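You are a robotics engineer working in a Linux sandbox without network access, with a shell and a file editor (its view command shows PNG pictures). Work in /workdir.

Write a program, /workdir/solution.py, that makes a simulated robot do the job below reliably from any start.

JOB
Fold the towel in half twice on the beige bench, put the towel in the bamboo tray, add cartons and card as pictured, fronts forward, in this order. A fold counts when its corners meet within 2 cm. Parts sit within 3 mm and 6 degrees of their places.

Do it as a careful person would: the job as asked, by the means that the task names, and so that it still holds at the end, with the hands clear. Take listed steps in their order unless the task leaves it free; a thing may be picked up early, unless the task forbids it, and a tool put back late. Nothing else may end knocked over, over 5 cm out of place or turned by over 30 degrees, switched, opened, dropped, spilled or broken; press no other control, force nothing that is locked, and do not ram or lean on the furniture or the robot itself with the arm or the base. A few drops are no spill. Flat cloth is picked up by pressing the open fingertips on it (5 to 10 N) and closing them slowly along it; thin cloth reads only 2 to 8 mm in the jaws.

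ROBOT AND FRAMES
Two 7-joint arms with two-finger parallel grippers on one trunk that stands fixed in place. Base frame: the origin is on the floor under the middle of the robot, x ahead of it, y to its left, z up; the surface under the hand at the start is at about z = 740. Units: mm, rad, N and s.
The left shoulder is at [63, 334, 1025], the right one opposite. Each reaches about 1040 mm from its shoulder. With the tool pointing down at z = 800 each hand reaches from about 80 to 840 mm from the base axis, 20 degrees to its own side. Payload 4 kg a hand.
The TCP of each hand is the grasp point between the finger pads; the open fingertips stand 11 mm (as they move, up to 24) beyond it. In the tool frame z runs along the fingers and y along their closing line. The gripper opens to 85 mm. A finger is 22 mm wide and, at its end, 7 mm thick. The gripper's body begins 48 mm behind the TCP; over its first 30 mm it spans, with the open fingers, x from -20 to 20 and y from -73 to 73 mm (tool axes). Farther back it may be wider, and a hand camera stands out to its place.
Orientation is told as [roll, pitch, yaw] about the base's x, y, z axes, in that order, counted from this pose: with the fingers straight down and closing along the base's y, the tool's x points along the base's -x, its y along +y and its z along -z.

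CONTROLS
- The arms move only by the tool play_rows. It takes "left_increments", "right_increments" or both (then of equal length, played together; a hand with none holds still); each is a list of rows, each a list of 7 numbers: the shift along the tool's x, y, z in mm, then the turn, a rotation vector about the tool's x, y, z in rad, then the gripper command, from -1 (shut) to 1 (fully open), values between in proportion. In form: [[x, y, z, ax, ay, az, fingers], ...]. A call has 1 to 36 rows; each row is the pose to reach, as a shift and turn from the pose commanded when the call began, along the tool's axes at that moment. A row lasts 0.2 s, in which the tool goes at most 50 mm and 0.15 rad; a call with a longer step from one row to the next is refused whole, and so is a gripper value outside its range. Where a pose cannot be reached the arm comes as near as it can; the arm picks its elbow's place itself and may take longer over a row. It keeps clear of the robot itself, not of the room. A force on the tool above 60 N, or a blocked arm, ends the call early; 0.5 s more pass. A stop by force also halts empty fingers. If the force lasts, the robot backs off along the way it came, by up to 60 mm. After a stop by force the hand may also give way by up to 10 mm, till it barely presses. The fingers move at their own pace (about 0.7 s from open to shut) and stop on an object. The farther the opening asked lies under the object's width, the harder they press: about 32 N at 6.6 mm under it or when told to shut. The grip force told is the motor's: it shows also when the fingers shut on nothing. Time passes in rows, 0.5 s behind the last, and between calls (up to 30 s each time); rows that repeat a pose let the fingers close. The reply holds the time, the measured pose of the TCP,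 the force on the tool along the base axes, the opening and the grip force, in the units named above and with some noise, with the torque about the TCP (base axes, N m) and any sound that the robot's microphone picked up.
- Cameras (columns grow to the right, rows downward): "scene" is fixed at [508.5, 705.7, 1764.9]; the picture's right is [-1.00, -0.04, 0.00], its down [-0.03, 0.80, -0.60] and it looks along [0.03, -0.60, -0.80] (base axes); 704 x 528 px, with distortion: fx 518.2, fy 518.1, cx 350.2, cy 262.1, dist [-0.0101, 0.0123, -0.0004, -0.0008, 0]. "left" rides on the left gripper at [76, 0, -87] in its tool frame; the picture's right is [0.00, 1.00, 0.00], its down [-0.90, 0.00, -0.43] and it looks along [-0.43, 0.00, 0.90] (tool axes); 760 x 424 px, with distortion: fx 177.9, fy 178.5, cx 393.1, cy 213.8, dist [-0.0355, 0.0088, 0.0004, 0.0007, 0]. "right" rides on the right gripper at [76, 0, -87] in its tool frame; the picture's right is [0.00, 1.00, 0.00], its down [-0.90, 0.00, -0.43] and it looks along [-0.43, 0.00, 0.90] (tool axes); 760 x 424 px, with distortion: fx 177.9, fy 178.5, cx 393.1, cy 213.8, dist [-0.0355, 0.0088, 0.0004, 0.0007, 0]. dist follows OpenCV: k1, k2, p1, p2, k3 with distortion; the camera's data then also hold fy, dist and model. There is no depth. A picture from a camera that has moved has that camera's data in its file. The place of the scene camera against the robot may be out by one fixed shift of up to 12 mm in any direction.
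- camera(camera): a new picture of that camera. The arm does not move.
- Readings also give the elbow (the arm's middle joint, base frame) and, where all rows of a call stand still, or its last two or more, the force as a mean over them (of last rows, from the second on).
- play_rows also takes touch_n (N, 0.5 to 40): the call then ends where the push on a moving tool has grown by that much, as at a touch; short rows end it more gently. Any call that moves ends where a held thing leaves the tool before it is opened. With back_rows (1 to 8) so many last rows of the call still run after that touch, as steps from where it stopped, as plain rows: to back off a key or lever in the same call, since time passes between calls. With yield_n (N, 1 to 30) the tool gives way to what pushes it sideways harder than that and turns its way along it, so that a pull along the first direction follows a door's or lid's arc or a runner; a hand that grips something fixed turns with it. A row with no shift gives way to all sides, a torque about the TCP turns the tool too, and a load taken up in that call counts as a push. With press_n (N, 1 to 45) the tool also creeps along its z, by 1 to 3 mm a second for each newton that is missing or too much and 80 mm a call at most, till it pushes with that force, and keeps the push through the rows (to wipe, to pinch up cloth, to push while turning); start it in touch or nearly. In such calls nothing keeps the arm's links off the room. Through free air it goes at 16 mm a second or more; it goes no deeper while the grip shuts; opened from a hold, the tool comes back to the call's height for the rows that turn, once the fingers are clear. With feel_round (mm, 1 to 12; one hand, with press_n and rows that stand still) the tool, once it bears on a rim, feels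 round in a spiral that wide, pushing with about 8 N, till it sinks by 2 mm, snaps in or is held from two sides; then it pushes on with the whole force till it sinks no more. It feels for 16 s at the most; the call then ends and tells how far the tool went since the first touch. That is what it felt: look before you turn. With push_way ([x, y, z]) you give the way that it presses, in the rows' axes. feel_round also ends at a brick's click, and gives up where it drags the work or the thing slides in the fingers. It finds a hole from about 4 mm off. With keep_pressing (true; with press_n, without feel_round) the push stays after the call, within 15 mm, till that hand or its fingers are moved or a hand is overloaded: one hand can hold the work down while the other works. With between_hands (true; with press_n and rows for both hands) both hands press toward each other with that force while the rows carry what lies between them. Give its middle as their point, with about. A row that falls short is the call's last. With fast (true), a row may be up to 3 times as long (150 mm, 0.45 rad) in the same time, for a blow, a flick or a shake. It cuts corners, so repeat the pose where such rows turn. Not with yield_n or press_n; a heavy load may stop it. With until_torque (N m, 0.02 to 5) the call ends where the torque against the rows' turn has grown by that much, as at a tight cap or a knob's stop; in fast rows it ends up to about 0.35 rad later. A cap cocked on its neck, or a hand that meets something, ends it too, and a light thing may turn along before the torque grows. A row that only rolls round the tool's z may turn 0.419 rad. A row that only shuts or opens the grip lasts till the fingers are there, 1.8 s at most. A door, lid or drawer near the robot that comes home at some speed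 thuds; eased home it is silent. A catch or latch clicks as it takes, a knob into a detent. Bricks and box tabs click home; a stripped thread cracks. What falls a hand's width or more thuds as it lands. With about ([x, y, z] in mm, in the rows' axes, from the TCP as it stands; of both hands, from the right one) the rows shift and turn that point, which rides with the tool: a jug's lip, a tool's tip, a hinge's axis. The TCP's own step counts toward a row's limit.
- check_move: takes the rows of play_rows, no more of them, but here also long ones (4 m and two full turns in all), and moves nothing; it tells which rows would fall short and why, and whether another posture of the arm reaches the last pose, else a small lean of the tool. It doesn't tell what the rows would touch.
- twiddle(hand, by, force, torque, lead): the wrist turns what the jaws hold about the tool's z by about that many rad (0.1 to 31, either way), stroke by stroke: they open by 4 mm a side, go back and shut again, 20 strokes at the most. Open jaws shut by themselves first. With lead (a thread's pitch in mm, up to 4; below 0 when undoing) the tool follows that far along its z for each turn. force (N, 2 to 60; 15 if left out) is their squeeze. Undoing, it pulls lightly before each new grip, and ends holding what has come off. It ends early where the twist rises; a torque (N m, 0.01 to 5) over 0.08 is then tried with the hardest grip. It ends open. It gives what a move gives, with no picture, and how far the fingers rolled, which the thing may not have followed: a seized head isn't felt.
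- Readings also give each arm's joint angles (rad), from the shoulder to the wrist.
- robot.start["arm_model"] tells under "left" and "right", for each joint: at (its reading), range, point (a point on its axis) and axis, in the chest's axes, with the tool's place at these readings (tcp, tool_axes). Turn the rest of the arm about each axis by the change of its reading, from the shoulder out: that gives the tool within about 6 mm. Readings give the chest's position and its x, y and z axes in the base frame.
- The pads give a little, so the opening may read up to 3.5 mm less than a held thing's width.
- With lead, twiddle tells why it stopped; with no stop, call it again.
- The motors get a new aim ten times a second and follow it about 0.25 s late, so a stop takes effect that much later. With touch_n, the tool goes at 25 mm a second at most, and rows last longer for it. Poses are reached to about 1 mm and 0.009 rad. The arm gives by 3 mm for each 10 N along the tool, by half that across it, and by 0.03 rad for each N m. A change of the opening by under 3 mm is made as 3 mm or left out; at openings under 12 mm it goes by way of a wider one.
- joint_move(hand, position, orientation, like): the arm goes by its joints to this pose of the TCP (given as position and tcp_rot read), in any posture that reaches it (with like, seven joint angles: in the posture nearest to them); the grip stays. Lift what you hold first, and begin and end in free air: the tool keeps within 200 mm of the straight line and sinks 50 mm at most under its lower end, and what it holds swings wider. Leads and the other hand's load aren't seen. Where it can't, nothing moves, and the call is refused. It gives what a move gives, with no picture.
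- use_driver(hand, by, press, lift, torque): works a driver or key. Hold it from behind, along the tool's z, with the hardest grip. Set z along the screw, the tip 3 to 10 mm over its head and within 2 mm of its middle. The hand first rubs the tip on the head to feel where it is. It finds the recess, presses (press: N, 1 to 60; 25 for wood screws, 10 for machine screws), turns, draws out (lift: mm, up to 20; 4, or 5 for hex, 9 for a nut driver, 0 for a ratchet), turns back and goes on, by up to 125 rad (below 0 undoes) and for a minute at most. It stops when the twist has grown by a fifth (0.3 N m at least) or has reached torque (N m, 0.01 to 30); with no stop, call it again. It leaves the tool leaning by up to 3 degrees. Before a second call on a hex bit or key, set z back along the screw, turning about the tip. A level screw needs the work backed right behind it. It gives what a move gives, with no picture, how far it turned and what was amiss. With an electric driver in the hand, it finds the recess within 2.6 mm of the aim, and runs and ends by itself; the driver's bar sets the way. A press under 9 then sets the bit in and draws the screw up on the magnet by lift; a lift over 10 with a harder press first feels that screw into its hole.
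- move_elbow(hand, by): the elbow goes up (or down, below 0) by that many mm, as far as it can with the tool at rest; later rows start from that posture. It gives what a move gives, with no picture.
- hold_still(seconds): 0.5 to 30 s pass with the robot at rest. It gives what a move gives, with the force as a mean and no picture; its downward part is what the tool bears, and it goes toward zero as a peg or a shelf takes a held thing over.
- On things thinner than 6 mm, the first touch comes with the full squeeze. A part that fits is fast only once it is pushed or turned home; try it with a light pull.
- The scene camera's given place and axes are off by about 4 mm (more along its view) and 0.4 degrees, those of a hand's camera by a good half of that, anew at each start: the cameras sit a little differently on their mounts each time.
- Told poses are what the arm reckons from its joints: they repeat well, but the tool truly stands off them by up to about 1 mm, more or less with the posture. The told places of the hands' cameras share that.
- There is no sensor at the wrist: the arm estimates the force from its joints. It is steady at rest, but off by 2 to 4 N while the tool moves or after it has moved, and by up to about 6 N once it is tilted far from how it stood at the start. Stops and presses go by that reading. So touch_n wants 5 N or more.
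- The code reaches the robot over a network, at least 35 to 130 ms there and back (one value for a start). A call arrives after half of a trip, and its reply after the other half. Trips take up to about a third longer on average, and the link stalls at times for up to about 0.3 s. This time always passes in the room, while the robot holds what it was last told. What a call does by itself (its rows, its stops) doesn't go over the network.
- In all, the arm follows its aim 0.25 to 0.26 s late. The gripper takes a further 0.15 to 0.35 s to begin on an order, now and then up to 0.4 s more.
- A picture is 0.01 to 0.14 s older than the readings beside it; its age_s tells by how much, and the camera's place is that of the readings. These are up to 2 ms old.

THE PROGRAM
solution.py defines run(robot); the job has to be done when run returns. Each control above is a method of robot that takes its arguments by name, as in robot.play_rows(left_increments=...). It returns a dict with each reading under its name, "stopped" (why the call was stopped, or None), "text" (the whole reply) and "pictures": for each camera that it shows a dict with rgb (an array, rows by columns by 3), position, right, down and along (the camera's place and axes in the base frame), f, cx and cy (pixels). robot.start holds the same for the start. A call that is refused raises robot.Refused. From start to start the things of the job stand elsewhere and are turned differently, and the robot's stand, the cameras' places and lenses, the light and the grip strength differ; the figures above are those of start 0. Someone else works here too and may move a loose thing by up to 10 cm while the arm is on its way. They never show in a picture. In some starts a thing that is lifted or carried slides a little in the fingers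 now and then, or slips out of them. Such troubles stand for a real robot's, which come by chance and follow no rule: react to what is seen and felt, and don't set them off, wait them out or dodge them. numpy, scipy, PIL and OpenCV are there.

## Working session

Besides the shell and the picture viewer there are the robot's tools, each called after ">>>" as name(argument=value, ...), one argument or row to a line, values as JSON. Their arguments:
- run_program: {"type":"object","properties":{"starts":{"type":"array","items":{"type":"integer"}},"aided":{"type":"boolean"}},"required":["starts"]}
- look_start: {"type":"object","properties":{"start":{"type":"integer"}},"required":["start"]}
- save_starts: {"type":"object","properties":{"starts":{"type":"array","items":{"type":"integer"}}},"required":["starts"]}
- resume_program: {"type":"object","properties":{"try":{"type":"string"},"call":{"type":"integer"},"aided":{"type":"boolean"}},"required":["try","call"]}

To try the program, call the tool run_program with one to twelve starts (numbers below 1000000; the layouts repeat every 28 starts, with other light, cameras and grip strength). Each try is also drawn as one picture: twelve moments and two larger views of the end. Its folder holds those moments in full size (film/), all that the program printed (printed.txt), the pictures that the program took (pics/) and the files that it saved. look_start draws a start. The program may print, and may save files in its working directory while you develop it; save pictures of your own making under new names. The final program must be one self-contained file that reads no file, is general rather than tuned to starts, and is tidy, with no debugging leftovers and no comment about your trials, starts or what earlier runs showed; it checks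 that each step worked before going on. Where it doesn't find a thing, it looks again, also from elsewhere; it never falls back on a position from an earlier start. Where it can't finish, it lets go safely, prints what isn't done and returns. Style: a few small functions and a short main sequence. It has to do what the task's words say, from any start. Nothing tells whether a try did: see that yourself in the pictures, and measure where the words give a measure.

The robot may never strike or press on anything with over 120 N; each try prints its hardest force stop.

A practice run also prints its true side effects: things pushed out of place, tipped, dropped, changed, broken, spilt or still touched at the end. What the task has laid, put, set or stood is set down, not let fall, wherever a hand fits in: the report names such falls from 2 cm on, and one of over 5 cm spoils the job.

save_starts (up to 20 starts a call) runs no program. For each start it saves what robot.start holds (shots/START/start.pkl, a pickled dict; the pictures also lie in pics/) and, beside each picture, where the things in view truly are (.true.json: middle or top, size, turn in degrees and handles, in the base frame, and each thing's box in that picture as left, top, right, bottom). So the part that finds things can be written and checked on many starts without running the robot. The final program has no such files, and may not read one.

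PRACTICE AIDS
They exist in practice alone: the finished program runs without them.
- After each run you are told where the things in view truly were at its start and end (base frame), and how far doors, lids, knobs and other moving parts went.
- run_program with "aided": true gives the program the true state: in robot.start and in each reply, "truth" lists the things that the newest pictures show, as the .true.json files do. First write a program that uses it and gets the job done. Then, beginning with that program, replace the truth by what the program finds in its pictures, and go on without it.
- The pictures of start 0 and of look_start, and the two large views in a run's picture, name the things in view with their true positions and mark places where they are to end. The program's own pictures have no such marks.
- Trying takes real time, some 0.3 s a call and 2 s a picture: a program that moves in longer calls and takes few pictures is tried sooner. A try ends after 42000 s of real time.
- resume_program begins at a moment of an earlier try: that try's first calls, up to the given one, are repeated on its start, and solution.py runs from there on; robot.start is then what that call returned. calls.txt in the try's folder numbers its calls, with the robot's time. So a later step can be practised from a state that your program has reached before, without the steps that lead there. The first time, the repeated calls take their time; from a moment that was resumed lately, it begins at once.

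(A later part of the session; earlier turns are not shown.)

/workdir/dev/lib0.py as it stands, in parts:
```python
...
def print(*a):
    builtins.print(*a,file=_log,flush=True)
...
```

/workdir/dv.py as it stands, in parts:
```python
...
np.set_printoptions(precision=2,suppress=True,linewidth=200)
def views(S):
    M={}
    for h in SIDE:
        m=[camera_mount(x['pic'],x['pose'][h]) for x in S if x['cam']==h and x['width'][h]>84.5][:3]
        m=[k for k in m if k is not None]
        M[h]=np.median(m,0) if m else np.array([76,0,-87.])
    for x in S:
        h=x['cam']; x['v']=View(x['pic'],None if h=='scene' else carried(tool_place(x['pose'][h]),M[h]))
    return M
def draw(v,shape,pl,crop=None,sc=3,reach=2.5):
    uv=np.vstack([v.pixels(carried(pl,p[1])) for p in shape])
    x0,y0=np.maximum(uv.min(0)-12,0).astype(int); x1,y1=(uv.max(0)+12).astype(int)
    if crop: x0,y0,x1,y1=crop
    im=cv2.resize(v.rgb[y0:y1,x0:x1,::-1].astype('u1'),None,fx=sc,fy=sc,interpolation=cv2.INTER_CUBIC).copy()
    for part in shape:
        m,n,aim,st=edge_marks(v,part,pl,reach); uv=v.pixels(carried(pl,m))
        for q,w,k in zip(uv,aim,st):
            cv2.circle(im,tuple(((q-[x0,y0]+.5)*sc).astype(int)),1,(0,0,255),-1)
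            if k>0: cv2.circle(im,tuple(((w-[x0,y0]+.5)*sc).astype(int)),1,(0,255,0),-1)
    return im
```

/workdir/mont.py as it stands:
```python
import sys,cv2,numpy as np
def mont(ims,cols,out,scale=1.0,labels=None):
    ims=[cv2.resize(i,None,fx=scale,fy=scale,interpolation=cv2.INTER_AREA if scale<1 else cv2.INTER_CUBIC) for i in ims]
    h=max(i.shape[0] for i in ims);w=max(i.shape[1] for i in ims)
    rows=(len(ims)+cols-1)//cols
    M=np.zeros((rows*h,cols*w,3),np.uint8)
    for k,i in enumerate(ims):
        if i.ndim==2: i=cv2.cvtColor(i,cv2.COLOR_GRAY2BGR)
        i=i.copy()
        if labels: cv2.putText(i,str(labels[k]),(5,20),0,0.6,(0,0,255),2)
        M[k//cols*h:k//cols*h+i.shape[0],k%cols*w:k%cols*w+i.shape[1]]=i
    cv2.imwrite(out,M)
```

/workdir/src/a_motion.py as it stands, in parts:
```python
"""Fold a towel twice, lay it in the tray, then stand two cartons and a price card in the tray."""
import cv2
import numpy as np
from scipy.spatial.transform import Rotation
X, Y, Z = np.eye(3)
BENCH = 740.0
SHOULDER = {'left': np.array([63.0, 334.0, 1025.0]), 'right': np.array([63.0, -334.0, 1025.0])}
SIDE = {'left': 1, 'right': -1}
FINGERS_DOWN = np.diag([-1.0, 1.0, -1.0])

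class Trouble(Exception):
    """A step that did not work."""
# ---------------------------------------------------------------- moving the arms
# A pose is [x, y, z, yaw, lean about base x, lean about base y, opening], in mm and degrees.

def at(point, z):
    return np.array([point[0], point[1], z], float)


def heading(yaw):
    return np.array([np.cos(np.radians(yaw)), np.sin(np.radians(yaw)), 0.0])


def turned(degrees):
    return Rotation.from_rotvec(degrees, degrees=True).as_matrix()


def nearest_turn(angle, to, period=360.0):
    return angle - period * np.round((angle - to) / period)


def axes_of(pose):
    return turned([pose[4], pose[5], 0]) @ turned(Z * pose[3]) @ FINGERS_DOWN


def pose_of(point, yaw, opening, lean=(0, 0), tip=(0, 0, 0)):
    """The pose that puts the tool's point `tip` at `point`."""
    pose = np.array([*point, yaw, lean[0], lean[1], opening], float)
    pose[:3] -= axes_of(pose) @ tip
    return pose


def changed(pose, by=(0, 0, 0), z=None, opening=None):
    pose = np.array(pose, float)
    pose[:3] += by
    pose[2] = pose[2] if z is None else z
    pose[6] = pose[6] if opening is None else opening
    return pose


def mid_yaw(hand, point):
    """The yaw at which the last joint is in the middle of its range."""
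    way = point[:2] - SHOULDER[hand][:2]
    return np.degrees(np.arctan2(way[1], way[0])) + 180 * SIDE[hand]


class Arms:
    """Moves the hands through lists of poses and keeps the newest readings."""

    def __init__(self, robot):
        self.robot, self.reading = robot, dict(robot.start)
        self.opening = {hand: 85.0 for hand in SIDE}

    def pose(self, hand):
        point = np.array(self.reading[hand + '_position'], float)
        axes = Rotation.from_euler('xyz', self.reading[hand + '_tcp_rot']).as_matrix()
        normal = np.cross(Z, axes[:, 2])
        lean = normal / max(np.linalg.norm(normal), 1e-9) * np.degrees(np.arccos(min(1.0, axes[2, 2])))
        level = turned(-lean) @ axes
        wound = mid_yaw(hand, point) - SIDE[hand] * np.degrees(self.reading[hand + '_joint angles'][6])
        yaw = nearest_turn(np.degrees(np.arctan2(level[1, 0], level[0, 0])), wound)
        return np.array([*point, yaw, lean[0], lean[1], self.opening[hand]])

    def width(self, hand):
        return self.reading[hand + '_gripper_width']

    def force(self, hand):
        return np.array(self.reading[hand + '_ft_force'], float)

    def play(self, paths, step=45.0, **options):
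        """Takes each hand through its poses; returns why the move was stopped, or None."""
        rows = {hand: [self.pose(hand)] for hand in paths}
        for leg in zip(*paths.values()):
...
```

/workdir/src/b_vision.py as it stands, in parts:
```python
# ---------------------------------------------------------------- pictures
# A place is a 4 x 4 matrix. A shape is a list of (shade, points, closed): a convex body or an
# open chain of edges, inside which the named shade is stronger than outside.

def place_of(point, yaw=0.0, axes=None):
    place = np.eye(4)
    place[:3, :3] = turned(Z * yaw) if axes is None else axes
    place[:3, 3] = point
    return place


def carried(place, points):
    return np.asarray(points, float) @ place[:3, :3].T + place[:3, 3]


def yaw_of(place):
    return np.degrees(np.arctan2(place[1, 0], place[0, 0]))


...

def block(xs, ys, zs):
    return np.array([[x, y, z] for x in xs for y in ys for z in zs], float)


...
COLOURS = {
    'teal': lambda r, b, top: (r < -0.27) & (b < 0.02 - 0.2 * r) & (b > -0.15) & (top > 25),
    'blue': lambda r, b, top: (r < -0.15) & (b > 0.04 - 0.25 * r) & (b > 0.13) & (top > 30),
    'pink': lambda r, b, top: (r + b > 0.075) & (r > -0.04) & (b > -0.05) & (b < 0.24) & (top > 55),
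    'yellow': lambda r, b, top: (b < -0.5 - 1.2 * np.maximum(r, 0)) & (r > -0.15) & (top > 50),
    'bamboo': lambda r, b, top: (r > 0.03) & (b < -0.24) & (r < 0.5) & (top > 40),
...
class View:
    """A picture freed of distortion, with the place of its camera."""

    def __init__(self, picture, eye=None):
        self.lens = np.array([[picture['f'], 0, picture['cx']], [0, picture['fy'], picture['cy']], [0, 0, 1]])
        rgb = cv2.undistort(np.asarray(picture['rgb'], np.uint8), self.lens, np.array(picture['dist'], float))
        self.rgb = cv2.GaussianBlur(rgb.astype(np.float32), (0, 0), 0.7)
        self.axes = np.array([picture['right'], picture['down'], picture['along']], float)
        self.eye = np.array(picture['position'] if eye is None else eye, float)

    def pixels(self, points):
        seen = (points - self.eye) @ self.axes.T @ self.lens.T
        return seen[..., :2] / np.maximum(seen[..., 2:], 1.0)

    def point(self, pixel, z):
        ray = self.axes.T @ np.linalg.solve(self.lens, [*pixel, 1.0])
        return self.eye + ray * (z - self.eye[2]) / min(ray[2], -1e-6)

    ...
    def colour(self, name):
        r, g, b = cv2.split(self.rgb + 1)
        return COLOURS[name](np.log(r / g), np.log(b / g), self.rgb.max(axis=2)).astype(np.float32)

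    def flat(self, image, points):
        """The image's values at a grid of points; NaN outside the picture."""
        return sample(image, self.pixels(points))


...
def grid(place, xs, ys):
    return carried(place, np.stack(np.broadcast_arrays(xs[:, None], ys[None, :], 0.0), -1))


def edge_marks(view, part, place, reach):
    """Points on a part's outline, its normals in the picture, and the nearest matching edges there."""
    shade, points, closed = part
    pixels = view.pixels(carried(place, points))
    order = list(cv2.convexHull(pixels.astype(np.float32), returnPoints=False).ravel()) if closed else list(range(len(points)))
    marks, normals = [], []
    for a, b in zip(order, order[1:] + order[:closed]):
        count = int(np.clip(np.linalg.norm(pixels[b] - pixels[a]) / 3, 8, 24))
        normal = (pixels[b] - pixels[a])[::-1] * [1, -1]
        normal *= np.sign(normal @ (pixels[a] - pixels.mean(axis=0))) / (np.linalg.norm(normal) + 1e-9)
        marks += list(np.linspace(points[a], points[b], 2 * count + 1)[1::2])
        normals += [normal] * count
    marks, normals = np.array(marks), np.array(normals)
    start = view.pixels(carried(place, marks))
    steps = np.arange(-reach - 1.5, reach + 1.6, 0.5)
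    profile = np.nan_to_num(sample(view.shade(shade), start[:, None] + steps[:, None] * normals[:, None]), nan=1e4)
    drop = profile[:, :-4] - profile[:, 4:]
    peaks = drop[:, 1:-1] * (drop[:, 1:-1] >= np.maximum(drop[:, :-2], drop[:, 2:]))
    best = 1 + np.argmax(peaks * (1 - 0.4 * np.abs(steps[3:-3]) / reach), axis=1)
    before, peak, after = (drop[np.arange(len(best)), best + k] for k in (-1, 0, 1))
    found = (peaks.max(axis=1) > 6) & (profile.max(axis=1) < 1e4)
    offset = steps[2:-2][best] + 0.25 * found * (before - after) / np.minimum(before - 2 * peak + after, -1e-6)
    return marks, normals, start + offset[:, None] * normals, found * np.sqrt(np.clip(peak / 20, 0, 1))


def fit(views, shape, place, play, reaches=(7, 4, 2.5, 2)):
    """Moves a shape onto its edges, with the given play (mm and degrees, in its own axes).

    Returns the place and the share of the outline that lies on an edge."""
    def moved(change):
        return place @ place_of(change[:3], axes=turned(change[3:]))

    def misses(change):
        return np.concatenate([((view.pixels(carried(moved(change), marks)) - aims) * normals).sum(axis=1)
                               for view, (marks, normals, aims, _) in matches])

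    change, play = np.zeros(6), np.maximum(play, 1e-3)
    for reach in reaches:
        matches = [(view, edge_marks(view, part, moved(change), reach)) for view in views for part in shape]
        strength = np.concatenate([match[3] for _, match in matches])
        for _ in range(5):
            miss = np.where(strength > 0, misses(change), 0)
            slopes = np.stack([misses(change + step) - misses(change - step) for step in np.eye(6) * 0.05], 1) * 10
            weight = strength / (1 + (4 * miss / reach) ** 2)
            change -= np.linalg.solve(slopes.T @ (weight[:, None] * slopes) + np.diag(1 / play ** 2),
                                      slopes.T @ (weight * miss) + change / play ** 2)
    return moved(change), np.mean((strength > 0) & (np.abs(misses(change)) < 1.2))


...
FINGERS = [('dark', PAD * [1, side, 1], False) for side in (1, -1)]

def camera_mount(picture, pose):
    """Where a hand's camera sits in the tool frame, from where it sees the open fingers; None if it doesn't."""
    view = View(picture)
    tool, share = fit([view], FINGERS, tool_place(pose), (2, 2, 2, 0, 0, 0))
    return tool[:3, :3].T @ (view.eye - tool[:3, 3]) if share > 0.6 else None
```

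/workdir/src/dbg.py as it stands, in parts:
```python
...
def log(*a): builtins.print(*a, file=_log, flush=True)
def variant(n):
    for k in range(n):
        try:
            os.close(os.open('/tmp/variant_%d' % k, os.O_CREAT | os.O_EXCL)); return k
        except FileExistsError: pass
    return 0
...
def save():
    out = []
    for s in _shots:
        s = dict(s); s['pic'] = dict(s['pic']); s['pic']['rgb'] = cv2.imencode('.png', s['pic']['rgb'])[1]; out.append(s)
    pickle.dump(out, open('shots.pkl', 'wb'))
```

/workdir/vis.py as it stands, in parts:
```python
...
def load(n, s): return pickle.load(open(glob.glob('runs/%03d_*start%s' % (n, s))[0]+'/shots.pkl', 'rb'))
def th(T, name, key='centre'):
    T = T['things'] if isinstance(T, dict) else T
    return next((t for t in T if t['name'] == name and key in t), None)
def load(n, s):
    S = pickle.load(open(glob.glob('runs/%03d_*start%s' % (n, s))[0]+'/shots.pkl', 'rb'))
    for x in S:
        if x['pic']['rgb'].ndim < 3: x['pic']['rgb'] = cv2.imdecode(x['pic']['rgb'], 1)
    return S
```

```bash
cd /workdir; cat > src/c_things.py <<'EOF'


# ---------------------------------------------------------------- finding the tray, the cartons and the card
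# The tray's origin is under the middle of the towel's compartment, x toward the pockets. An item's
# origin is the middle of its foot, x along its width, and its front faces -y.

TRAY = [('bamboo', block((-104.4, 170), (-105.2, 105.6), (0, 29)), True),
        ('bamboo', np.array([[-108, -49.7, 24.6], [-127.4, -49.7, 24.6], [-127.4, 49.7, 24.6], [-108, 49.7, 24.6]]), False),
        ('dark', block((113, 160.8), (-74, -25.9), (29.8,)), True),
        ('dark', block((115, 158.8), (7.2, 76.6), (29.8,)), True),
        ('dark', block((-120.2, -115.3), (-36.4, 36.4), (24.6,)), True)]
TRAY_FLOOR = 5.0


class Item:
    """`sunk`: how deep it sits in its seat, `hold`: how far under its top it is gripped,
    `rest`: the height of its foot and how much of it is hidden where it is found."""

    def __init__(self, name, colour, size, seat, sunk, hold, rest=(0, 0)):
        self.name, self.colour, self.size = name, colour, np.array(size, float)
        self.sunk, self.hold, self.rest = sunk, hold, rest
        self.seat = place_of([*seat, TRAY_FLOOR], -90)
        self.radius = np.hypot(*size[:2]) / 2

    def shape(self, hidden=0):
        width, depth, height = self.size
        return [(self.colour, block((-width / 2, width / 2), (-depth / 2, depth / 2), (hidden, height)), True)]


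WASH = Item('blue carton', 'blue', (44, 44, 135), (137, -50), sunk=25, hold=17)
CREAM = Item('pink carton', 'pink', (66, 40, 90), (137, 42), sunk=25, hold=17)
CARD = Item('price card', 'yellow', (70, 3, 62), (-117.7, 0), sunk=20, hold=10, rest=(5, 17))


def centroid(outline):
    moments = cv2.moments(outline)
    return np.array([moments['m10'], moments['m01']]) / max(moments['m00'], 1e-9)


def sightings(view, item):
    """Where the view shows the item's colour in the item's outline, as (overlap, place), best first."""
    mask = cv2.morphologyEx(view.colour(item.colour), cv2.MORPH_CLOSE, np.ones((3, 3)))
    corners = item.shape(item.rest[1])[0][1]
    foot, middle = BENCH + item.rest[0], BENCH + item.rest[0] + corners[:, 2].mean()
    found = []
    for contour in cv2.findContours(mask.astype(np.uint8), cv2.RETR_EXTERNAL, cv2.CHAIN_APPROX_SIMPLE)[0]:
        blob = cv2.convexHull(contour).astype(np.float32)
        aim = view.point(centroid(blob), middle)
        if cv2.contourArea(contour) < 25 or not 200 < aim[0] < 1000 or abs(aim[1]) > 750:
            continue
        tries = []
        for yaw in range(0, 180, 10):
            place = place_of(at(aim, foot), yaw)
            for _ in range(3):
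                outline = cv2.convexHull(view.pixels(carried(place, corners)).astype(np.float32))
                place[:3, 3] += aim - view.point(centroid(outline), middle)
            common = cv2.intersectConvexConvex(outline, blob)[0]
            tries.append((common / (cv2.contourArea(outline) + cv2.contourArea(blob) - common), place))
        found.append(max(tries, key=lambda each: each[0]))
    return sorted(found, key=lambda each: -each[0])


def standing(views, item, place):
    return fit(views, item.shape(item.rest[1]), place, (8, 8, 0.3, 0, 0, 8))
EOF
cat > t_a.py <<'EOF'
exec(open('dv.py').read())
import pickle,glob,json,time
N={'large wash carton':WASH,'small cream carton':CREAM,'price card':CARD}
tops={}
for s in [0,1,2,4,5,6,9,11,14,16,21,22]:
    S=load(15,s); views(S); T0=[t for x in S[:5] for t in (x['truth']['things'] if isinstance(x['truth'],dict) else x['truth'])]
    row=[]
    for n,I in N.items():
        t=th(T0,n); row.append(I.colour)
        for x in [S[0],S[2]]+[x for x in S if x['tag'] in (n+' look',n+' hover')]:
            F=sightings(x['v'],I); good=[f for f in F if np.linalg.norm(f[1][:2,3]-t['centre'][:2])<30]; bad=[f for f in F if np.linalg.norm(f[1][:2,3]-t['centre'][:2])>=30]
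            row.append('%d/%d'%(100*good[0][0] if good else 0,100*bad[0][0] if bad else 0))
            if x['tag'].startswith(n) and good:
                p,sh=standing([x['v']],I,good[0][1]); e=p[:2,3]-t['centre'][:2]; dy=nearest_turn(yaw_of(p)-t['yaw'],0,90 if I is WASH else 180)
                row.append('(%.0f,%.0f,%.0f,%.2f)'%(*e,dy,sh))
                if I is not CARD:
                    pl=place_of(p[:3,3]+Z*I.size[2],t['yaw']+dy); im=x['v'].flat(x['v'].rgb,grid(pl,np.arange(-36,36.1,.25),np.arange(-25,25.1,.25)))
                    tops.setdefault(I.name,[]).append(np.nan_to_num(im).transpose(1,0,2)[::-1,:,::-1])
    print(s,*row)
mont([np.mean(v,0).astype('u1') for v in tops.values()],2,'v/m.png',2.0)
EOF
python3 t_a.py
```

```text
0 blue 81/12 75/2 91/0 (-1,0,0,0.92) 58/0 (-0,0,0,0.83) pink 84/56 88/16 88/6 (0,-0,-1,0.92) 76/5 (0,-1,-0,0.87) yellow 80/0 85/0 81/0 (-1,2,1,0.72) 69/0 (1,-0,1,0.68)
1 blue 0/74 0/43 92/0 (1,0,-0,1.00) 69/0 (0,1,-0,1.00) pink 87/59 89/14 95/5 (1,-0,0,1.00) 89/0 (0,0,0,1.00) yellow 81/0 77/0 69/0 (2,0,-1,0.65) 62/0 (2,-1,-2,0.70)
2 blue 0/29 88/0 92/0 (-1,-1,-0,1.00) 76/0 (-1,-0,-1,0.63) pink 88/47 82/9 89/8 (-2,-1,-0,1.00) 93/9 (-1,0,0,0.96) yellow 76/0 81/0 75/0 (-0,-0,-1,0.60) 61/0 (0,-0,1,0.71)
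4 blue 89/12 85/3 92/2 (-0,-1,-0,0.80) 79/5 (-0,0,-1,0.95) pink 92/34 89/11 92/4 (-1,0,-0,1.00) 88/31 (-0,-0,0,0.99) yellow 83/0 77/0 70/0 (-2,1,-0,0.80) 52/0 (0,-1,-1,0.64)
5 blue 70/0 80/0 93/0 (0,-1,-0,0.92) 67/0 (1,-1,-0,0.99) pink 90/51 84/15 yellow 81/0 0/0
6 blue 96/11 91/3 91/0 (-1,-1,-1,0.39) 84/0 (1,-1,-0,0.76) pink 96/47 89/9 94/5 (1,1,0,1.00) 88/4 (1,0,0,0.93) yellow 91/0 69/0 61/0 (-1,1,1,0.66) 45/0 (2,0,1,0.73)
9 blue 0/15 87/3 94/0 (-0,1,0,0.97) 84/2 (-0,2,1,0.98) pink 94/20 84/13 93/6 (-1,2,0,1.00) 75/3 (-0,1,0,0.98) yellow 86/0 76/0 64/0 (-0,3,-1,0.68) 43/0 (-0,1,-1,0.74)
11 blue 14/12 89/20 91/0 (1,-1,0,0.56) 79/0 (1,0,-0,0.99) pink 83/18 92/29 93/8 (0,-1,0,1.00) 92/21 (-0,-0,0,1.00) yellow 62/0 79/0 65/0 (-1,-0,2,0.68) 47/0 (14,-2,-2,0.53)
14 blue 0/79 73/0 94/0 (-0,0,0,0.99) 83/0 (0,1,-1,0.98) pink 88/38 86/14 94/7 (0,0,0,1.00) 92/9 (0,0,0,1.00) yellow 87/0 59/0 71/0 (1,1,-0,0.60) 42/0 (1,0,-1,0.64)
16 blue 70/16 61/0 91/0 (1,-0,-0,0.79) 73/0 (-0,-0,-1,1.00) pink 71/16 91/19 95/7 (0,1,-0,1.00) 92/6 (0,0,-0,0.98) yellow 83/0 42/0 51/0 (2,1,-1,0.65) 66/0 (15,-0,-1,0.49)
21 blue 14/18 86/3 93/0 (0,-1,-0,0.63) 89/10 (1,-0,-1,1.00) pink 89/47 96/61 91/5 (0,-0,0,0.88) yellow 68/0 75/0
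22 blue 88/11 52/0 94/0 (-1,1,-0,1.00) 77/11 (1,-1,0,0.99) pink 4/72 90/45 93/9 (0,0,-1,1.00) 86/2 (-0,-0,-0,0.87) yellow 86/0 0/0 65/0 (1,0,-2,0.66) 46/16 (2,-2,-1,0.71)
```

View /workdir/v/m.png

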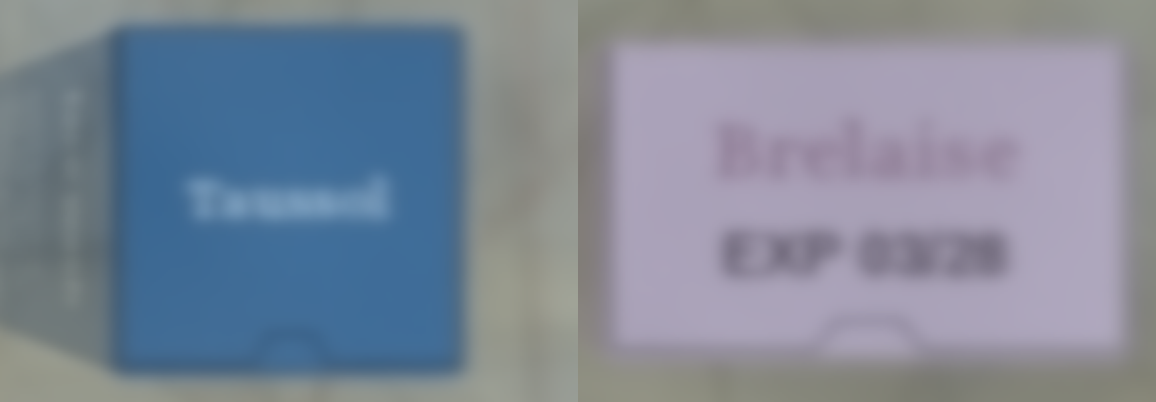

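```bash
cd /workdir; cat >> src/c_things.py <<'EOF'


# Print on the cartons' tops, as (weight, half width, nearest y, farthest y): the pink carton's dark
# date line, and the blue carton's white name and the dark thumb notch at its front edge.
TOP_PRINT = {CREAM: [(-2, 17, -9, -4), (1, 17, -13, -11), (1, 17, -2, 0)],
             WASH: [(2, 11, -1.5, 1.5), (-1, 11, 4, 7), (-1, 11, -7, -4),
                    (-2.5, 2.5, -16.7, -15.7), (1.25, 2.5, -14, -13), (1.25, 2.5, -19.7, -18.7),
                    (2.5, 14, -16.7, -15.7), (-1.25, 14, -14, -13), (-1.25, 14, -19.7, -18.7)]}


def front_scores(view, item, place, turns):
    """For each turn of the place, how much the view speaks for the item's front facing its -y."""
    scores = []
    for turn in turns:
        frame = place @ place_of(Z * item.size[2], turn)
        if item is CARD:
            facing = frame[:3, 1] @ (view.eye - frame[:3, 3]) / np.linalg.norm(view.eye - frame[:3, 3])
            face = grid(frame @ place_of(-Z * 24, axes=turned(X * 90)), np.arange(-25, 26), np.arange(-16, 17))
            red = np.nanmean(view.flat(view.colour('red'), face))
            scores.append(-np.sign(facing) * np.clip(red - 0.04, -0.04, 0.04) * (abs(facing) > 0.3))
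        else:
            bright = np.log(view.rgb.max(axis=2) + 5)
            scores.append(max(sum(weight * np.mean(view.flat(bright, grid(frame, np.linspace(-half, half, 15), np.linspace(near, far, 4) + slack)))
                                  for weight, half, near, far in TOP_PRINT[item]) for slack in (-0.8, 0, 0.8)))
    return np.nan_to_num(scores)
EOF
cat > t_a.py <<'EOF'
exec(open('dv.py').read())
N={'large wash carton':WASH,'small cream carton':CREAM,'price card':CARD}
for s in [0,1,2,4,5,6,9,11,14,16,21,22]:
    S=load(15,s); views(S); row=[]
    for n,I in N.items():
        for x in [x for x in S if x['tag'] in (n+' look',n+' hover') or (I is CARD and x['tag'] in ('tray','large wash carton look'))]:
            t=th(x['truth'],n)
            if not t: continue
            F=[f for f in sightings(x['v'],I) if np.linalg.norm(f[1][:2,3]-t['centre'][:2])<30]
            if not F: continue
            p,sh=standing([x['v']],I,F[0][1]); dy=nearest_turn(yaw_of(p)-t['yaw'],0,90 if I is WASH else 180)
            row.append((100*front_scores(x['v'],I,place_of(p[:3,3],t['yaw']+dy),(0,180,90,270) if I is WASH else (0,180))).round().astype(int).tolist())
    print(s,*row)
EOF
python3 t_a.py | sed 's/, /,/g'
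```

```text
0 [49,29,2,10] [58,29,9,4] [36,16] [31,16] [4,-4] [-4,4] [0,0] [0,0]
1 [45,28,5,8] [36,23,3,4] [34,14] [42,16] [4,-4] [0,0] [0,0] [0,0]
2 [35,25,3,6] [46,33,8,6] [33,14] [35,14] [-2,2] [0,0] [0,0] [0,0]
4 [42,29,0,11] [53,31,13,3] [36,15] [47,12] [-4,4] [0,0] [0,0] [0,0]
5 [40,25,6,7] [48,31,25,17] [4,-4] [0,0]
6 [36,27,3,11] [40,27,16,2] [32,14] [34,16] [-2,2] [0,0] [0,0] [0,0]
9 [37,25,8,7] [32,22,11,11] [33,14] [41,17] [-4,4] [0,0] [0,0] [0,0]
11 [41,28,4,5] [43,30,4,3] [34,16] [36,19] [4,-4] [0,0] [0,0] [0,0]
14 [42,27,5,9] [43,29,5,-3] [34,14] [35,15] [-3,3] [0,0] [0,0] [0,0]
16 [41,27,6,7] [52,31,15,17] [38,15] [42,18] [0,0] [0,0] [0,0] [0,0]
21 [40,25,6,3] [51,29,13,6] [32,15] [4,-4] [0,0]
22 [40,27,6,6] [37,20,12,10] [37,14] [44,19] [4,-4] [0,0] [0,0] [0,0]
```

```bash
cd /workdir; python3 - <<'EOF'
s=open('src/a_motion.py').read()
s=s[:s.index('def changed(')]
s=s.replace("import cv2\n","import copy\n\nimport cv2\n").replace("FINGERS_DOWN =","WRIST_BACK = 310.0\nFULL_REACH = 728.0\nFINGERS_DOWN =")
s=s.replace("# A pose is [x, y, z, yaw, lean about base x, lean about base y, opening], in mm and degrees.","# A pose is [x, y, z, yaw, lean about base x, lean about base y, opening], in mm and degrees.\n# A place is a 4 x 4 matrix.")
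s+='''def changed(pose, by=(0, 0, 0), z=None, opening=None):
    pose = np.array(pose, float)
    pose[:3] += by
    pose[2] = pose[2] if z is None else z
    pose[6] = pose[6] if opening is None else opening
    return pose


def place_of(point, yaw=0.0, axes=None):
    place = np.eye(4)
    place[:3, :3] = turned(Z * yaw) if axes is None else axes
    place[:3, 3] = point
    return place


def carried(place, points):
    return np.asarray(points, float) @ place[:3, :3].T + place[:3, 3]


def yaw_of(place):
    return np.degrees(np.arctan2(place[1, 0], place[0, 0]))


def tool_place(pose):
    return place_of(pose[:3], axes=axes_of(pose))


def tool_pose(hand, place, opening, last_joint=0.0):
    """The pose for a place of the tool, its yaw wound as that angle of the last joint has it."""
    axes = place[:3, :3] @ FINGERS_DOWN
    normal = np.cross(Z, axes[:, 2])
    lean = normal / max(np.linalg.norm(normal), 1e-9) * np.degrees(np.arctan2(np.linalg.norm(normal), axes[2, 2]))
    outward = place[:3, 3] - SHOULDER[hand]
    wound = np.degrees(np.arctan2(outward[1], outward[0]) + SIDE[hand] * (np.pi - last_joint))
    return np.array([*place[:3, 3], nearest_turn(yaw_of(turned(-lean) @ axes), wound), lean[0], lean[1], opening])


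def to_wrist(hand, pose):
    return pose[:3] - WRIST_BACK * axes_of(pose)[:, 2] - SHOULDER[hand]


def stretch(hand, poses):
    return max(np.linalg.norm(to_wrist(hand, pose)) for pose in poses)


def within_reach(hand, pose, reach=FULL_REACH):
    """The pose, drawn level toward the shoulder as far as the arm's length asks."""
    wrist = to_wrist(hand, pose)
    spare = np.sqrt(reach ** 2 - wrist[2] ** 2) / np.linalg.norm(wrist[:2])
    return changed(pose, by=at(wrist, 0) * min(0.0, spare - 1))


class Arms:
    """Moves the hands through lists of poses and keeps the newest readings."""

    def __init__(self, robot):
        self.robot, self.reading = robot, dict(robot.start)
        self.opening = {hand: 85.0 for hand in SIDE}
        self.mount = {}

    def pose(self, hand):
        axes = Rotation.from_euler('xyz', self.reading[hand + '_tcp_rot']).as_matrix() @ FINGERS_DOWN
        place = place_of(self.reading[hand + '_position'], axes=axes)
        return tool_pose(hand, place, self.opening[hand], self.reading[hand + '_joint angles'][6])

    def width(self, hand):
        return self.reading[hand + '_gripper_width']

    def play(self, paths, step=45.0, **options):
        """Takes each hand through its poses; returns why the move ended early, or None."""
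        rows = {hand: [self.pose(hand)] for hand in paths}
        for leg in zip(*paths.values()):
            spans = [goal - rows[hand][-1] for hand, goal in zip(paths, leg)]
            count = max(max(np.linalg.norm(s[:3]) / step, np.linalg.norm(s[3:6]) / 7.0, 1) for s in spans)
            for hand, goal in zip(paths, leg):
                rows[hand] += list(np.linspace(rows[hand][-1], goal, int(np.ceil(count)) + 1)[1:])
        for first in range(1, len(rows[hand]), 36):
            part = {hand: [within_reach(hand, pose) for pose in path[first:first + 36]] for hand, path in rows.items()}
            try:
                self.reading.update(self.robot.play_rows(
                    **{hand + '_increments': self._increments(hand, path) for hand, path in part.items()}, **options))
            except self.robot.Refused as refusal:
                return str(refusal)
            self.opening.update({hand: path[-1][6] for hand, path in part.items()})
            if self.reading['stopped']:
                return self.reading['stopped']
            if 'press_n' not in options and any(np.abs(self.pose(hand) - path[-1]).max() > 8 for hand, path in part.items()):
                return 'a pose was not reached'
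        return None

    def _increments(self, hand, path):
        now = self.pose(hand)
        back = axes_of(now).T
        return [[*(back @ (pose[:3] - now[:3])).tolist(), *Rotation.from_matrix(back @ axes_of(pose)).as_rotvec().tolist(),
                 float(np.clip(pose[6] / 42.5 - 1, -1, 1))] for pose in path]

    def both(self, paths, **options):
        why = self.play(paths, **options)
        if why:
            raise Trouble(why)

    def move(self, hand, *poses, **options):
        self.both({hand: poses}, **options)

    def feel(self, hand, pose):
        """Moves slowly toward the pose, till the tool touches something; tells whether it did."""
        return self.play({hand: [pose]}, step=5, touch_n=6) is not None

    def grip(self, hand, opening):
        self.move(hand, changed(self.pose(hand), opening=opening))

    def travel(self, hand, pose):
        """Takes an empty hand up, over everything on the bench, and down to the pose."""
        now = self.pose(hand)
        self.move(hand, changed(now, z=max(now[2], CLEAR)), changed(pose, z=max(pose[2], CLEAR)), pose)

    def picture(self, camera):
        return self.robot.camera(camera=camera)['pictures'][camera]

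    def view(self, hand):
        picture, pose = self.picture(hand), self.pose(hand)
        if hand not in self.mount and self.width(hand) > 84:
            self.mount.update(camera_mount(hand, picture, pose))
        return View(picture, pose, self.mount.get(hand), self.width(hand))
'''
s=s.replace("BENCH = 740.0\n","BENCH = 740.0\nCLEAR = 915.0\n")
open('src/a_motion.py','w').write(s)

s=open('src/b_vision.py').read()
a=s.index("def place_of"); b=s.index("def block")
s=s[:a]+s[b:]
s=s.replace("# A place is a 4 x 4 matrix. A shape is a list of (shade, points, closed): a convex body or an\n# open chain of edges, inside which the named shade is stronger than outside.","# A shape is a list of (shade, points, closed): a convex body or an open chain of edges, inside\n# which the named shade is stronger than outside.")
a=s.index("    def __init__(self, picture"); b=s.index("    def pixels")
s=s[:a]+'''    def __init__(self, picture, pose=None, mount=None, width=85.0):
        self.lens = np.array([[picture['f'], 0, picture['cx']], [0, picture['fy'], picture['cy']], [0, 0, 1]])
        rgb = cv2.undistort(np.asarray(picture['rgb'], np.uint8), self.lens, np.array(picture['dist'], float))
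        self.rgb = cv2.GaussianBlur(rgb.astype(np.float32), (0, 0), 0.7)
        self.axes = np.array([picture['right'], picture['down'], picture['along']], float)
        self.eye = np.array(picture['position'], float) if mount is None else carried(tool_place(pose), mount)
        tips = block((-12, 12), (-width / 2 - 14, width / 2 + 14), (-30, 25 - width ** 2 / 520))
        self.gripper = None if pose is None else carried(tool_place(pose), [*tips, *block((-60, 22), (-78, 78), (-50, -85))])

    def without(self, *bodies):
        """The view with the gripper and the given convex bodies blanked out."""
        view = copy.copy(self)
        view.rgb = self.rgb.copy()
        for body in (self.gripper, *bodies):
            outline = cv2.convexHull(np.clip(self.pixels(body), -3000, 3000).round().astype(np.int32))
            cv2.fillConvexPoly(view.rgb, outline, (np.nan,) * 3)
        return view

'''+s[b:]
s=s.replace("""        return COLOURS[name](np.log(r / g), np.log(b / g), self.rgb.max(axis=2)).astype(np.float32)""","""        return COLOURS[name](np.log(r / g), np.log(b / g), np.maximum(np.maximum(r, g), b)) + 0 * g""")
s=s.replace("""    found = (peaks.max(axis=1) > 6) & (profile.max(axis=1) < 1e4)
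""","""    visible = profile.max(axis=1) < 1e4
    found = visible & (peaks.max(axis=1) > 6)
""").replace("found * np.sqrt(np.clip(peak / 20, 0, 1))\n","found * np.sqrt(np.clip(peak / 20, 0, 1)), visible\n").replace("(marks, normals, aims, _) in matches","(marks, normals, aims, _, _) in matches")
s=s.replace("        strength = np.concatenate([match[3] for _, match in matches])","        strength, visible = (np.concatenate([match[k] for _, match in matches]) for k in (3, 4))")
s=s.replace("np.mean((strength > 0) & (np.abs(misses(change)) < 1.2))","np.mean((strength > 0) & (np.abs(misses(change)) < 1.2)) / max(np.mean(visible), 0.3)")
s=s.replace("the share of the outline that","the share of the visible outline that")
a=s.index("def camera_mount")
s=s[:a]+'''def camera_mount(hand, picture, pose):
    """{hand: where its camera sits in the tool frame}, from where it sees the open fingers; empty if it doesn't."""
    view = View(picture)
    tool, share = fit([view], FINGERS, tool_place(pose), (2, 2, 2, 0, 0, 0))
    return {hand: tool[:3, :3].T @ (view.eye - tool[:3, 3])} if share > 0.7 else {}
'''
open('src/b_vision.py','w').write(s)

s=open('src/c_things.py').read()
s=s.replace("sunk=25, hold=17)\nCARD","sunk=25, hold=6)\nCARD")
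s=s.replace("mask = cv2.morphologyEx(view.colour(item.colour),","mask = cv2.morphologyEx(np.nan_to_num(view.colour(item.colour)),")
s=s.replace("""            red = np.nanmean(view.flat(view.colour('red'), face))
            scores.append(-np.sign(facing) * np.clip(red - 0.04, -0.04, 0.04) * (abs(facing) > 0.3))""","""            red, green, _ = cv2.split(view.flat(view.rgb, face) + 10)
            printed = np.std(np.log(red / green))
            scores.append(-np.sign(facing) * np.clip(printed - 0.06, -0.06, 0.06) * (abs(facing) > 0.4))""")
s=s.replace('''def centroid(outline):''','''def tray_in(view, guess=None):
    """The tray's place in the view, or None."""
    xs, ys = np.arange(150, 950, 4.0), np.arange(-650, 350, 4.0)
    wood = np.nan_to_num(view.flat(view.colour('bamboo'), grid(place_of(Z * (BENCH + 25)), xs, ys)))
    across = np.arange(-220, 221, 4.0)
    tries = []
    for yaw in range(-32, 33, 4):
        x, y, _ = np.abs(grid(place_of([-32, 0, 0], -yaw), across, across)).transpose(2, 0, 1)
        beyond = np.maximum(x - 138, y - 106)
        rim = (beyond < 0) & ((beyond > -20) | (grid(place_of([0, 0, 0], -yaw), across, across)[..., 0] > 100))
        around = (beyond > 4) & (beyond < 24)
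        score = cv2.filter2D(wood, -1, (rim / rim.sum() - around / around.sum()).astype(np.float32), borderType=cv2.BORDER_CONSTANT)
        row, column = np.unravel_index(np.argmax(score), score.shape)
        tries.append((score[row, column], place_of([xs[row], ys[column], BENCH], yaw)))
    guesses = [max(tries, key=lambda each: each[0])[1]] + ([] if guess is None else [guess])
    place, share = max((fit([view], TRAY, each, (10, 10, 0.5, 0, 0, 4), (9, 6, 4, 2.5, 2)) for each in guesses), key=lambda each: each[1])
    return place if share > 0.45 else None


def centroid(outline):''')
open('src/c_things.py','w').write(s)
EOF
cat > src/e_items.py <<'EOF'


# ---------------------------------------------------------------- the cartons and the card

PARKED = {'left': pose_of([400, 540, 1020], 90, 85), 'right': pose_of([340, -540, 1020], -90, 85)}
CARRY = 790.0
LOOKOUTS = [(480, -330, 1040), (600, -400, 980), (400, -420, 980), (600, -220, 980), (400, -130, 1020)]


def lookout(arms, point, yaw=-90.0, back=0.0):
    """The right hand's view with the tool at the point, or that far behind it as seen from the camera."""
    pose = tool_pose('right', place_of(point + back * heading(yaw), axes=axes_of(pose_of(point, yaw, 85))), 85)
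    arms.travel('right', within_reach('right', pose, 715))
    return arms.view('right')


def find_tray(arms, guess=None):
    spots = ([] if guess is None else [carried(guess, [20, -60, 220])]) + LOOKOUTS
    for spot in spots:
        view = lookout(arms, np.array(spot, float))
        tray = tray_in(view.without(), guess)
        if tray is not None:
            return tray, view
    raise Trouble('the tray was not found')


def examine(arms, item, place):
    """Looks closely at an item; returns its place, turned so that its front is its -y, or None."""
    turns = (0, 90, 180, 270) if item is WASH else (0, 180)
    facing = nearest_turn(yaw_of(place) + 90, -90, 180) if item is CARD else -90
    scores = np.zeros(len(turns))
    for yaw in (facing, facing - 180, facing):
        view = lookout(arms, at(place[:3, 3], 940 if item is WASH else CLEAR), yaw, -75 if item is CARD else 50)
        overlap, seen = next(iter(sightings(view, item)), (0, None))
        if overlap < 0.5:
            return None
        seen = standing([view], item, seen)[0]
        seen = place_of(seen[:3, 3], nearest_turn(yaw_of(seen), yaw_of(place), turns[1]))
        scores = scores * (np.linalg.norm(seen[:3, 3] - place[:3, 3]) < 8) + front_scores(view, item, seen, turns)
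        place = seen
        if np.diff(np.sort(scores))[-1] > 0.07:
            return place @ place_of([0, 0, 0], turns[np.argmax(scores)])
    return None


def find_item(arms, item, view):
    """The item's place, from what the view and, if need be, further views suggest."""
    for spot in LOOKOUTS:
        for overlap, guess in sightings(view, item)[:2]:
            place = examine(arms, item, guess) if overlap > 0.35 else None
            if place is not None:
                return place
        view = lookout(arms, np.array(spot, float))
    raise Trouble('the %s was not found standing' % item.name)


def holding(item, place, grasp, opening, rise=0.0):
    """The right hand's pose with the item at the place, raised by so much; `grasp` is the item's place in the tool."""
    return changed(tool_pose('right', place @ np.linalg.inv(grasp), opening), by=Z * rise)


def choose_grasp(item, places):
    """From above by front and back, leaning only as much as the arm's reach asks."""
    def grasp(lean):
        return np.linalg.inv(place_of(Z * (item.size[2] - item.hold), axes=turned(Y * lean) @ FINGERS_DOWN))

    def cost(lean):
        return max(stretch('right', [holding(item, place, grasp(lean), 0, 35) for place in places]), 720) + abs(lean) / 20

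    return grasp(min(range(-15, 16, 5), key=cost))


def pick(arms, item, place, grasp):
    """Grips the item gently; returns its place in the tool."""
    depth = item.size[1]
    arms.travel('right', holding(item, place, grasp, 85, item.hold + 30))
    view = arms.view('right')
    seen, share = fit([view], item.shape(item.rest[1]), place, (0.5 if item is CARD else 3, 3, 0.3, 0, 0, 2))
    if share < 0.45 or np.linalg.norm(seen[:3, 3] - place[:3, 3]) > 5:
        raise Trouble('the %s is no longer where it was' % item.name)
    arms.move('right', holding(item, seen, grasp, depth + 20, item.hold + 30))
    if arms.feel('right', holding(item, seen, grasp, depth + 20)):
        raise Trouble('the fingers met something at the %s' % item.name)
    arms.grip('right', max(depth - 4, 0))
    if abs(arms.width('right') - depth) > min(depth / 2, 2.5):
        raise Trouble('the %s is not between the fingers' % item.name)
    held = np.linalg.inv(tool_place(arms.pose('right'))) @ seen
    return place_of([held[0, 3], 0, held[2, 3]], axes=grasp[:3, :3])


def way_round(start, goal, obstacles):
    """The corner of the shortest way with one corner that keeps off the (point, radius) obstacles, or None."""
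    def free(a, b):
        line = np.linspace(a, b, 30)
        return all(np.linalg.norm(line - point, axis=1).min() >= min(radius, np.linalg.norm(start - point) - 1)
                   for point, radius in obstacles)

    corners = [np.array([x, y]) for x in np.arange(max(start[0], goal[0]), min(start[0], goal[0]) - 250, -20)
               for y in np.linspace(start[1], goal[1], 9)]
    corners.sort(key=lambda corner: np.linalg.norm(corner - start) + np.linalg.norm(corner - goal))
    return next((corner for corner in corners if free(start, corner) and free(corner, goal)), None)


def carry(arms, item, grasp, goal, others):
    """Lifts the held item and takes it to above the goal, round the other items or else over them."""
    now = arms.pose('right')
    start = (tool_place(now) @ grasp)[:3, 3]
    corner = way_round(start[:2], goal[:2, 3], [(place[:2, 3], item.radius + other.radius + 12) for other, place in others])
    foot = CARRY if corner is not None else max(place[2, 3] + other.size[2] for other, place in others) + 12
    lifted, over = changed(now, by=Z * (foot - start[2])), holding(item, goal, grasp, now[6], foot - goal[2, 3])
    arms.move('right', lifted, step=15)
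    middle = (lifted + over) / 2
    middle[:2] = middle[:2] if corner is None else corner
    arms.move('right', middle, over, step=25)


def aim(arms, item, grasp, tray, nudge):
    """Holds the item just over its seat, by what the camera sees of both; returns grasp and tray as seen."""
    for _ in range(4):
        over = holding(item, tray @ place_of(nudge) @ item.seat, grasp, arms.opening['right'], item.sunk + 7)
        arms.move('right', over, step=15)
        view, tool = arms.view('right'), tool_place(arms.pose('right'))
        seen, share = fit([view], item.shape(), tool @ grasp, (4, 0.7, 4, 0.2, 1.5, 0.3))
        if share < 0.4:
            raise Trouble('the %s is not seen in the fingers' % item.name)
        grasp = np.linalg.inv(tool) @ seen
        tray = tray_in(view.without(carried(seen, item.shape()[0][1])), tray)
        if tray is None:
            raise Trouble('the tray is no longer where it was')
        if np.linalg.norm((np.linalg.inv(tray @ place_of(nudge) @ item.seat) @ seen)[:2, 3]) < 0.6:
            break
    return grasp, tray


def insert(arms, item, grasp, tray):
    """Lowers the held item till it stands on the floor of its seat; returns the tray's place."""
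    for nudge in ((0, 0), (0, 0), (1, 0), (-1, 0), (0, 1.5), (0, -1.5), (1.5, 1.5), (-1.5, -1.5)):
        nudge = np.array([*nudge, 0.0])
        grasp, tray = aim(arms, item, grasp, tray, nudge)
        arms.feel('right', holding(item, tray @ place_of(nudge) @ item.seat, grasp, arms.opening['right'], -6))
        if (tool_place(arms.pose('right')) @ grasp)[2, 3] < BENCH + TRAY_FLOOR + 6:
            return tray
        arms.move('right', changed(arms.pose('right'), by=Z * 8))
    raise Trouble('the %s does not go into its seat' % item.name)


def let_go(arms, item):
    arms.grip('right', item.size[1] + 20)
    arms.move('right', changed(arms.pose('right'), by=Z * (item.hold + 35)), step=20)


def is_seated(view, item, tray):
    seat = tray @ item.seat
    seen, share = fit([view], item.shape(item.sunk), seat, (4, 4, 2, 0, 0, 4))
    return share > 0.5 and np.linalg.norm(seen[:3, 3] - seat[:3, 3]) < 4


def add_item(arms, item, tray):
    """Stands one item in its seat; returns the tray's place."""
    why = None
    for attempt in range(6):
        tray, view = find_tray(arms, tray)
        if attempt and is_seated(view, item, tray):
            return tray
        place = find_item(arms, item, view)
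        others = [(other, tray @ other.seat if ITEMS.index(other) < ITEMS.index(item) else find_rough(view, other))
                  for other in ITEMS if other is not item]
        others = [(other, where) for other, where in others if where is not None]
        grasp = choose_grasp(item, [place, tray @ item.seat])
        try:
            grasp = pick(arms, item, place, grasp)
            carry(arms, item, grasp, tray @ item.seat, others)
            tray = insert(arms, item, grasp, tray)
        except Trouble as trouble:
            why = trouble
            note('trouble', trouble)
            if arms.opening['right'] < item.size[1] and arms.width('right') > item.size[1] - min(item.size[1] / 2, 2.5):
                carry(arms, item, grasp, place, others)
                arms.feel('right', holding(item, place, grasp, arms.opening['right'], -4))
        let_go(arms, item)
    raise Trouble(why)


def find_rough(view, item):
    overlap, place = next(iter(sightings(view, item)), (0, None))
    return place if overlap > 0.3 else None


ITEMS = [WASH, CREAM, CARD]
EOF
cat >> src/dbg.py <<'EOF'
def note(*a): log('#', *a)
def traced(*names):
    def fmt(v):
        if isinstance(v, np.ndarray) and v.shape == (4, 4): return '<%.1f,%.1f,%.1f|%.1f>' % (*v[:3, 3], yaw_of(v))
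        if isinstance(v, Item): return v.colour
        if isinstance(v, (tuple, list)): return '(' + ','.join(fmt(k) for k in v[:6]) + ')'
        if isinstance(v, (View, Arms)): return ''
        if isinstance(v, (float, np.floating)): return '%.2f' % v
        if isinstance(v, np.ndarray): return str(np.round(v, 2).tolist()).replace(', ', ',')[:200]
        return str(v)[:200]
    for n in names:
        def wrap(f, n=n):
            def g(*a, **k):
                try: r = f(*a, **k)
                except Trouble as t: log('!', n, str(t)[:150]); raise
                log('>', n, *[fmt(x) for x in a if isinstance(x, (Item, str))], '=', fmt(r)); return r
            return g
        if n in globals(): globals()[n] = wrap(globals()[n])
EOF
cat > dev/f2.py <<'EOF'

traced('find_tray','examine','front_scores','pick','aim','insert','is_seated','way_round','camera_mount','add_item')
def run(robot):
    log('variant', variant(12)); a = Arms(robot)
    try:
        a.both({'left': [PARKED['left']], 'right': [pose_of(LOOKOUTS[0], -90, 85)]})
        tray = None
        for item in ITEMS: tray = add_item(a, item, tray)
    except Trouble as t: print('NOT DONE', t)
    finally: save()
EOF
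cat > build.sh <<'EOF'
#!/bin/bash
cat src/[a-f]_*.py src/dbg.py dev/$1.py > solution.py; rm -f /tmp/variant_*; python3 -m pyflakes solution.py 2>/dev/null; python3 -c "import ast;ast.parse(open('solution.py').read())"
EOF
chmod +x build.sh; ./build.sh f2
python3 - <<'EOF'
s=open('/workdir/dv.py').read()
a=s.index('def views'); b=s.index('def draw')
s=s[:a]+'''def views(S):
    M={}
    for x in S:
        h=x['cam']
        if h=='scene': x['v']=View(x['pic']); continue
        if h not in M and x['width'][h]>84: M.update(camera_mount(h,x['pic'],x['pose'][h]))
        x['v']=View(x['pic'],x['pose'][h],M.get(h),x['width'][h])
    return M
def note(*a): pass
'''+s[b:].replace('m,n,aim,st=','m,n,aim,st,_=').replace("v.rgb[y0:y1,x0:x1,::-1].astype","np.nan_to_num(v.rgb[y0:y1,x0:x1,::-1]).astype")
open('/workdir/dv.py','w').write(s)
EOF
cat > t_a.py <<'EOF'
exec(open('dv.py').read())
import time
for s in [0,1,2,4,5,6,9,11,14,16,21,22]:
    S=load(15,s); M=views(S); row=[]
    for x in S[2:]:
        if x['tag'] in ('survey','tray','final') or x['tag'].endswith('over') and not x['tag'].endswith('hover'):
            t=th(x['truth'],'bamboo tray','top'); t0=time.time(); p=tray_in(x['v'].without()); dt=time.time()-t0
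            row.append('-' if p is None else '(%.0f,%.0f,%.0f)'%(*(p[:2,3]-t['top'][:2]),yaw_of(p)-t['yaw']-90))
    print(s,M,*row,'%.2f'%dt)
mont([np.nan_to_num(S[k]['v'].without().rgb[...,::-1],nan=255).astype('u1') for k in (3,9,23)],3,'v/m.png',.6)
EOF
python3 t_a.py
```

```text
0 {'left': array([ 72.66,  -0.95, -87.2 ]), 'right': array([ 75.3 ,   0.37, -87.9 ])} (-1,1,-0) (-0,1,0) (1,0,0) (0,0,-0) - (-0,1,0) 0.12
1 {'left': array([ 78.14,   1.57, -91.92]), 'right': array([ 76.66,   0.94, -84.63])} (1,1,-0) (2,1,0) (1,0,0) (-10,-0,1) - (2,0,1) 0.12
2 {'left': array([ 77.  ,  -1.03, -91.17]), 'right': array([ 75.32,   2.01, -87.91])} (-3,-0,-0) (-1,0,-0) (-1,-0,-0) - - - 0.20
4 {'left': array([ 75.45,  -0.39, -87.65]), 'right': array([ 74.81,  -0.81, -89.87])} (-1,1,-0) (-1,1,-0) (-0,1,-0) (-10,0,1) - (-22,1,0) 0.13
5 {'left': array([ 76.31,   2.01, -86.97]), 'right': array([ 74.44,   1.13, -85.2 ])} (-1,-0,-0) (-1,0,0) 0.12
6 {'left': array([ 77.32,  -0.6 , -88.56]), 'right': array([ 78.07,   1.67, -88.45])} (-1,0,-0) (0,0,-0) (0,1,-0) - (1,-1,0) (-1,0,0) 0.12
9 {'left': array([ 72.14,   0.48, -86.25]), 'right': array([ 73.12,  -1.76, -89.23])} (-2,2,0) (-2,1,0) (-1,2,0) (-2,1,0) - (-2,1,0) 0.13
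11 {'left': array([ 75.8 ,  -1.14, -84.26]), 'right': array([ 78.35,  -3.24, -89.09])} (1,-0,-0) (0,-0,-0) (1,0,-0) - - - 0.13
14 {'left': array([ 73.29,  -2.18, -89.52]), 'right': array([ 75.69,   0.7 , -86.79])} - (-1,1,0) (-0,1,0) - - (-1,1,-0) 0.13
16 {'left': array([ 76.1 ,   0.1 , -88.04]), 'right': array([ 78.09,   0.43, -88.01])} (1,2,0) (1,2,0) (1,2,0) - - - 0.13
21 {'left': array([ 73.51,  -0.62, -83.83]), 'right': array([ 75.49,  -0.13, -86.88])} (-0,1,-0) (-0,1,-0) (0,0,-0) 0.12
22 {'left': array([ 76.9 ,   2.04, -87.91]), 'right': array([ 75.32,   0.67, -89.71])} - (-1,1,-0) (-0,1,-0) (-1,1,-0) (-1,1,-0) (-1,1,-0) 0.12
```

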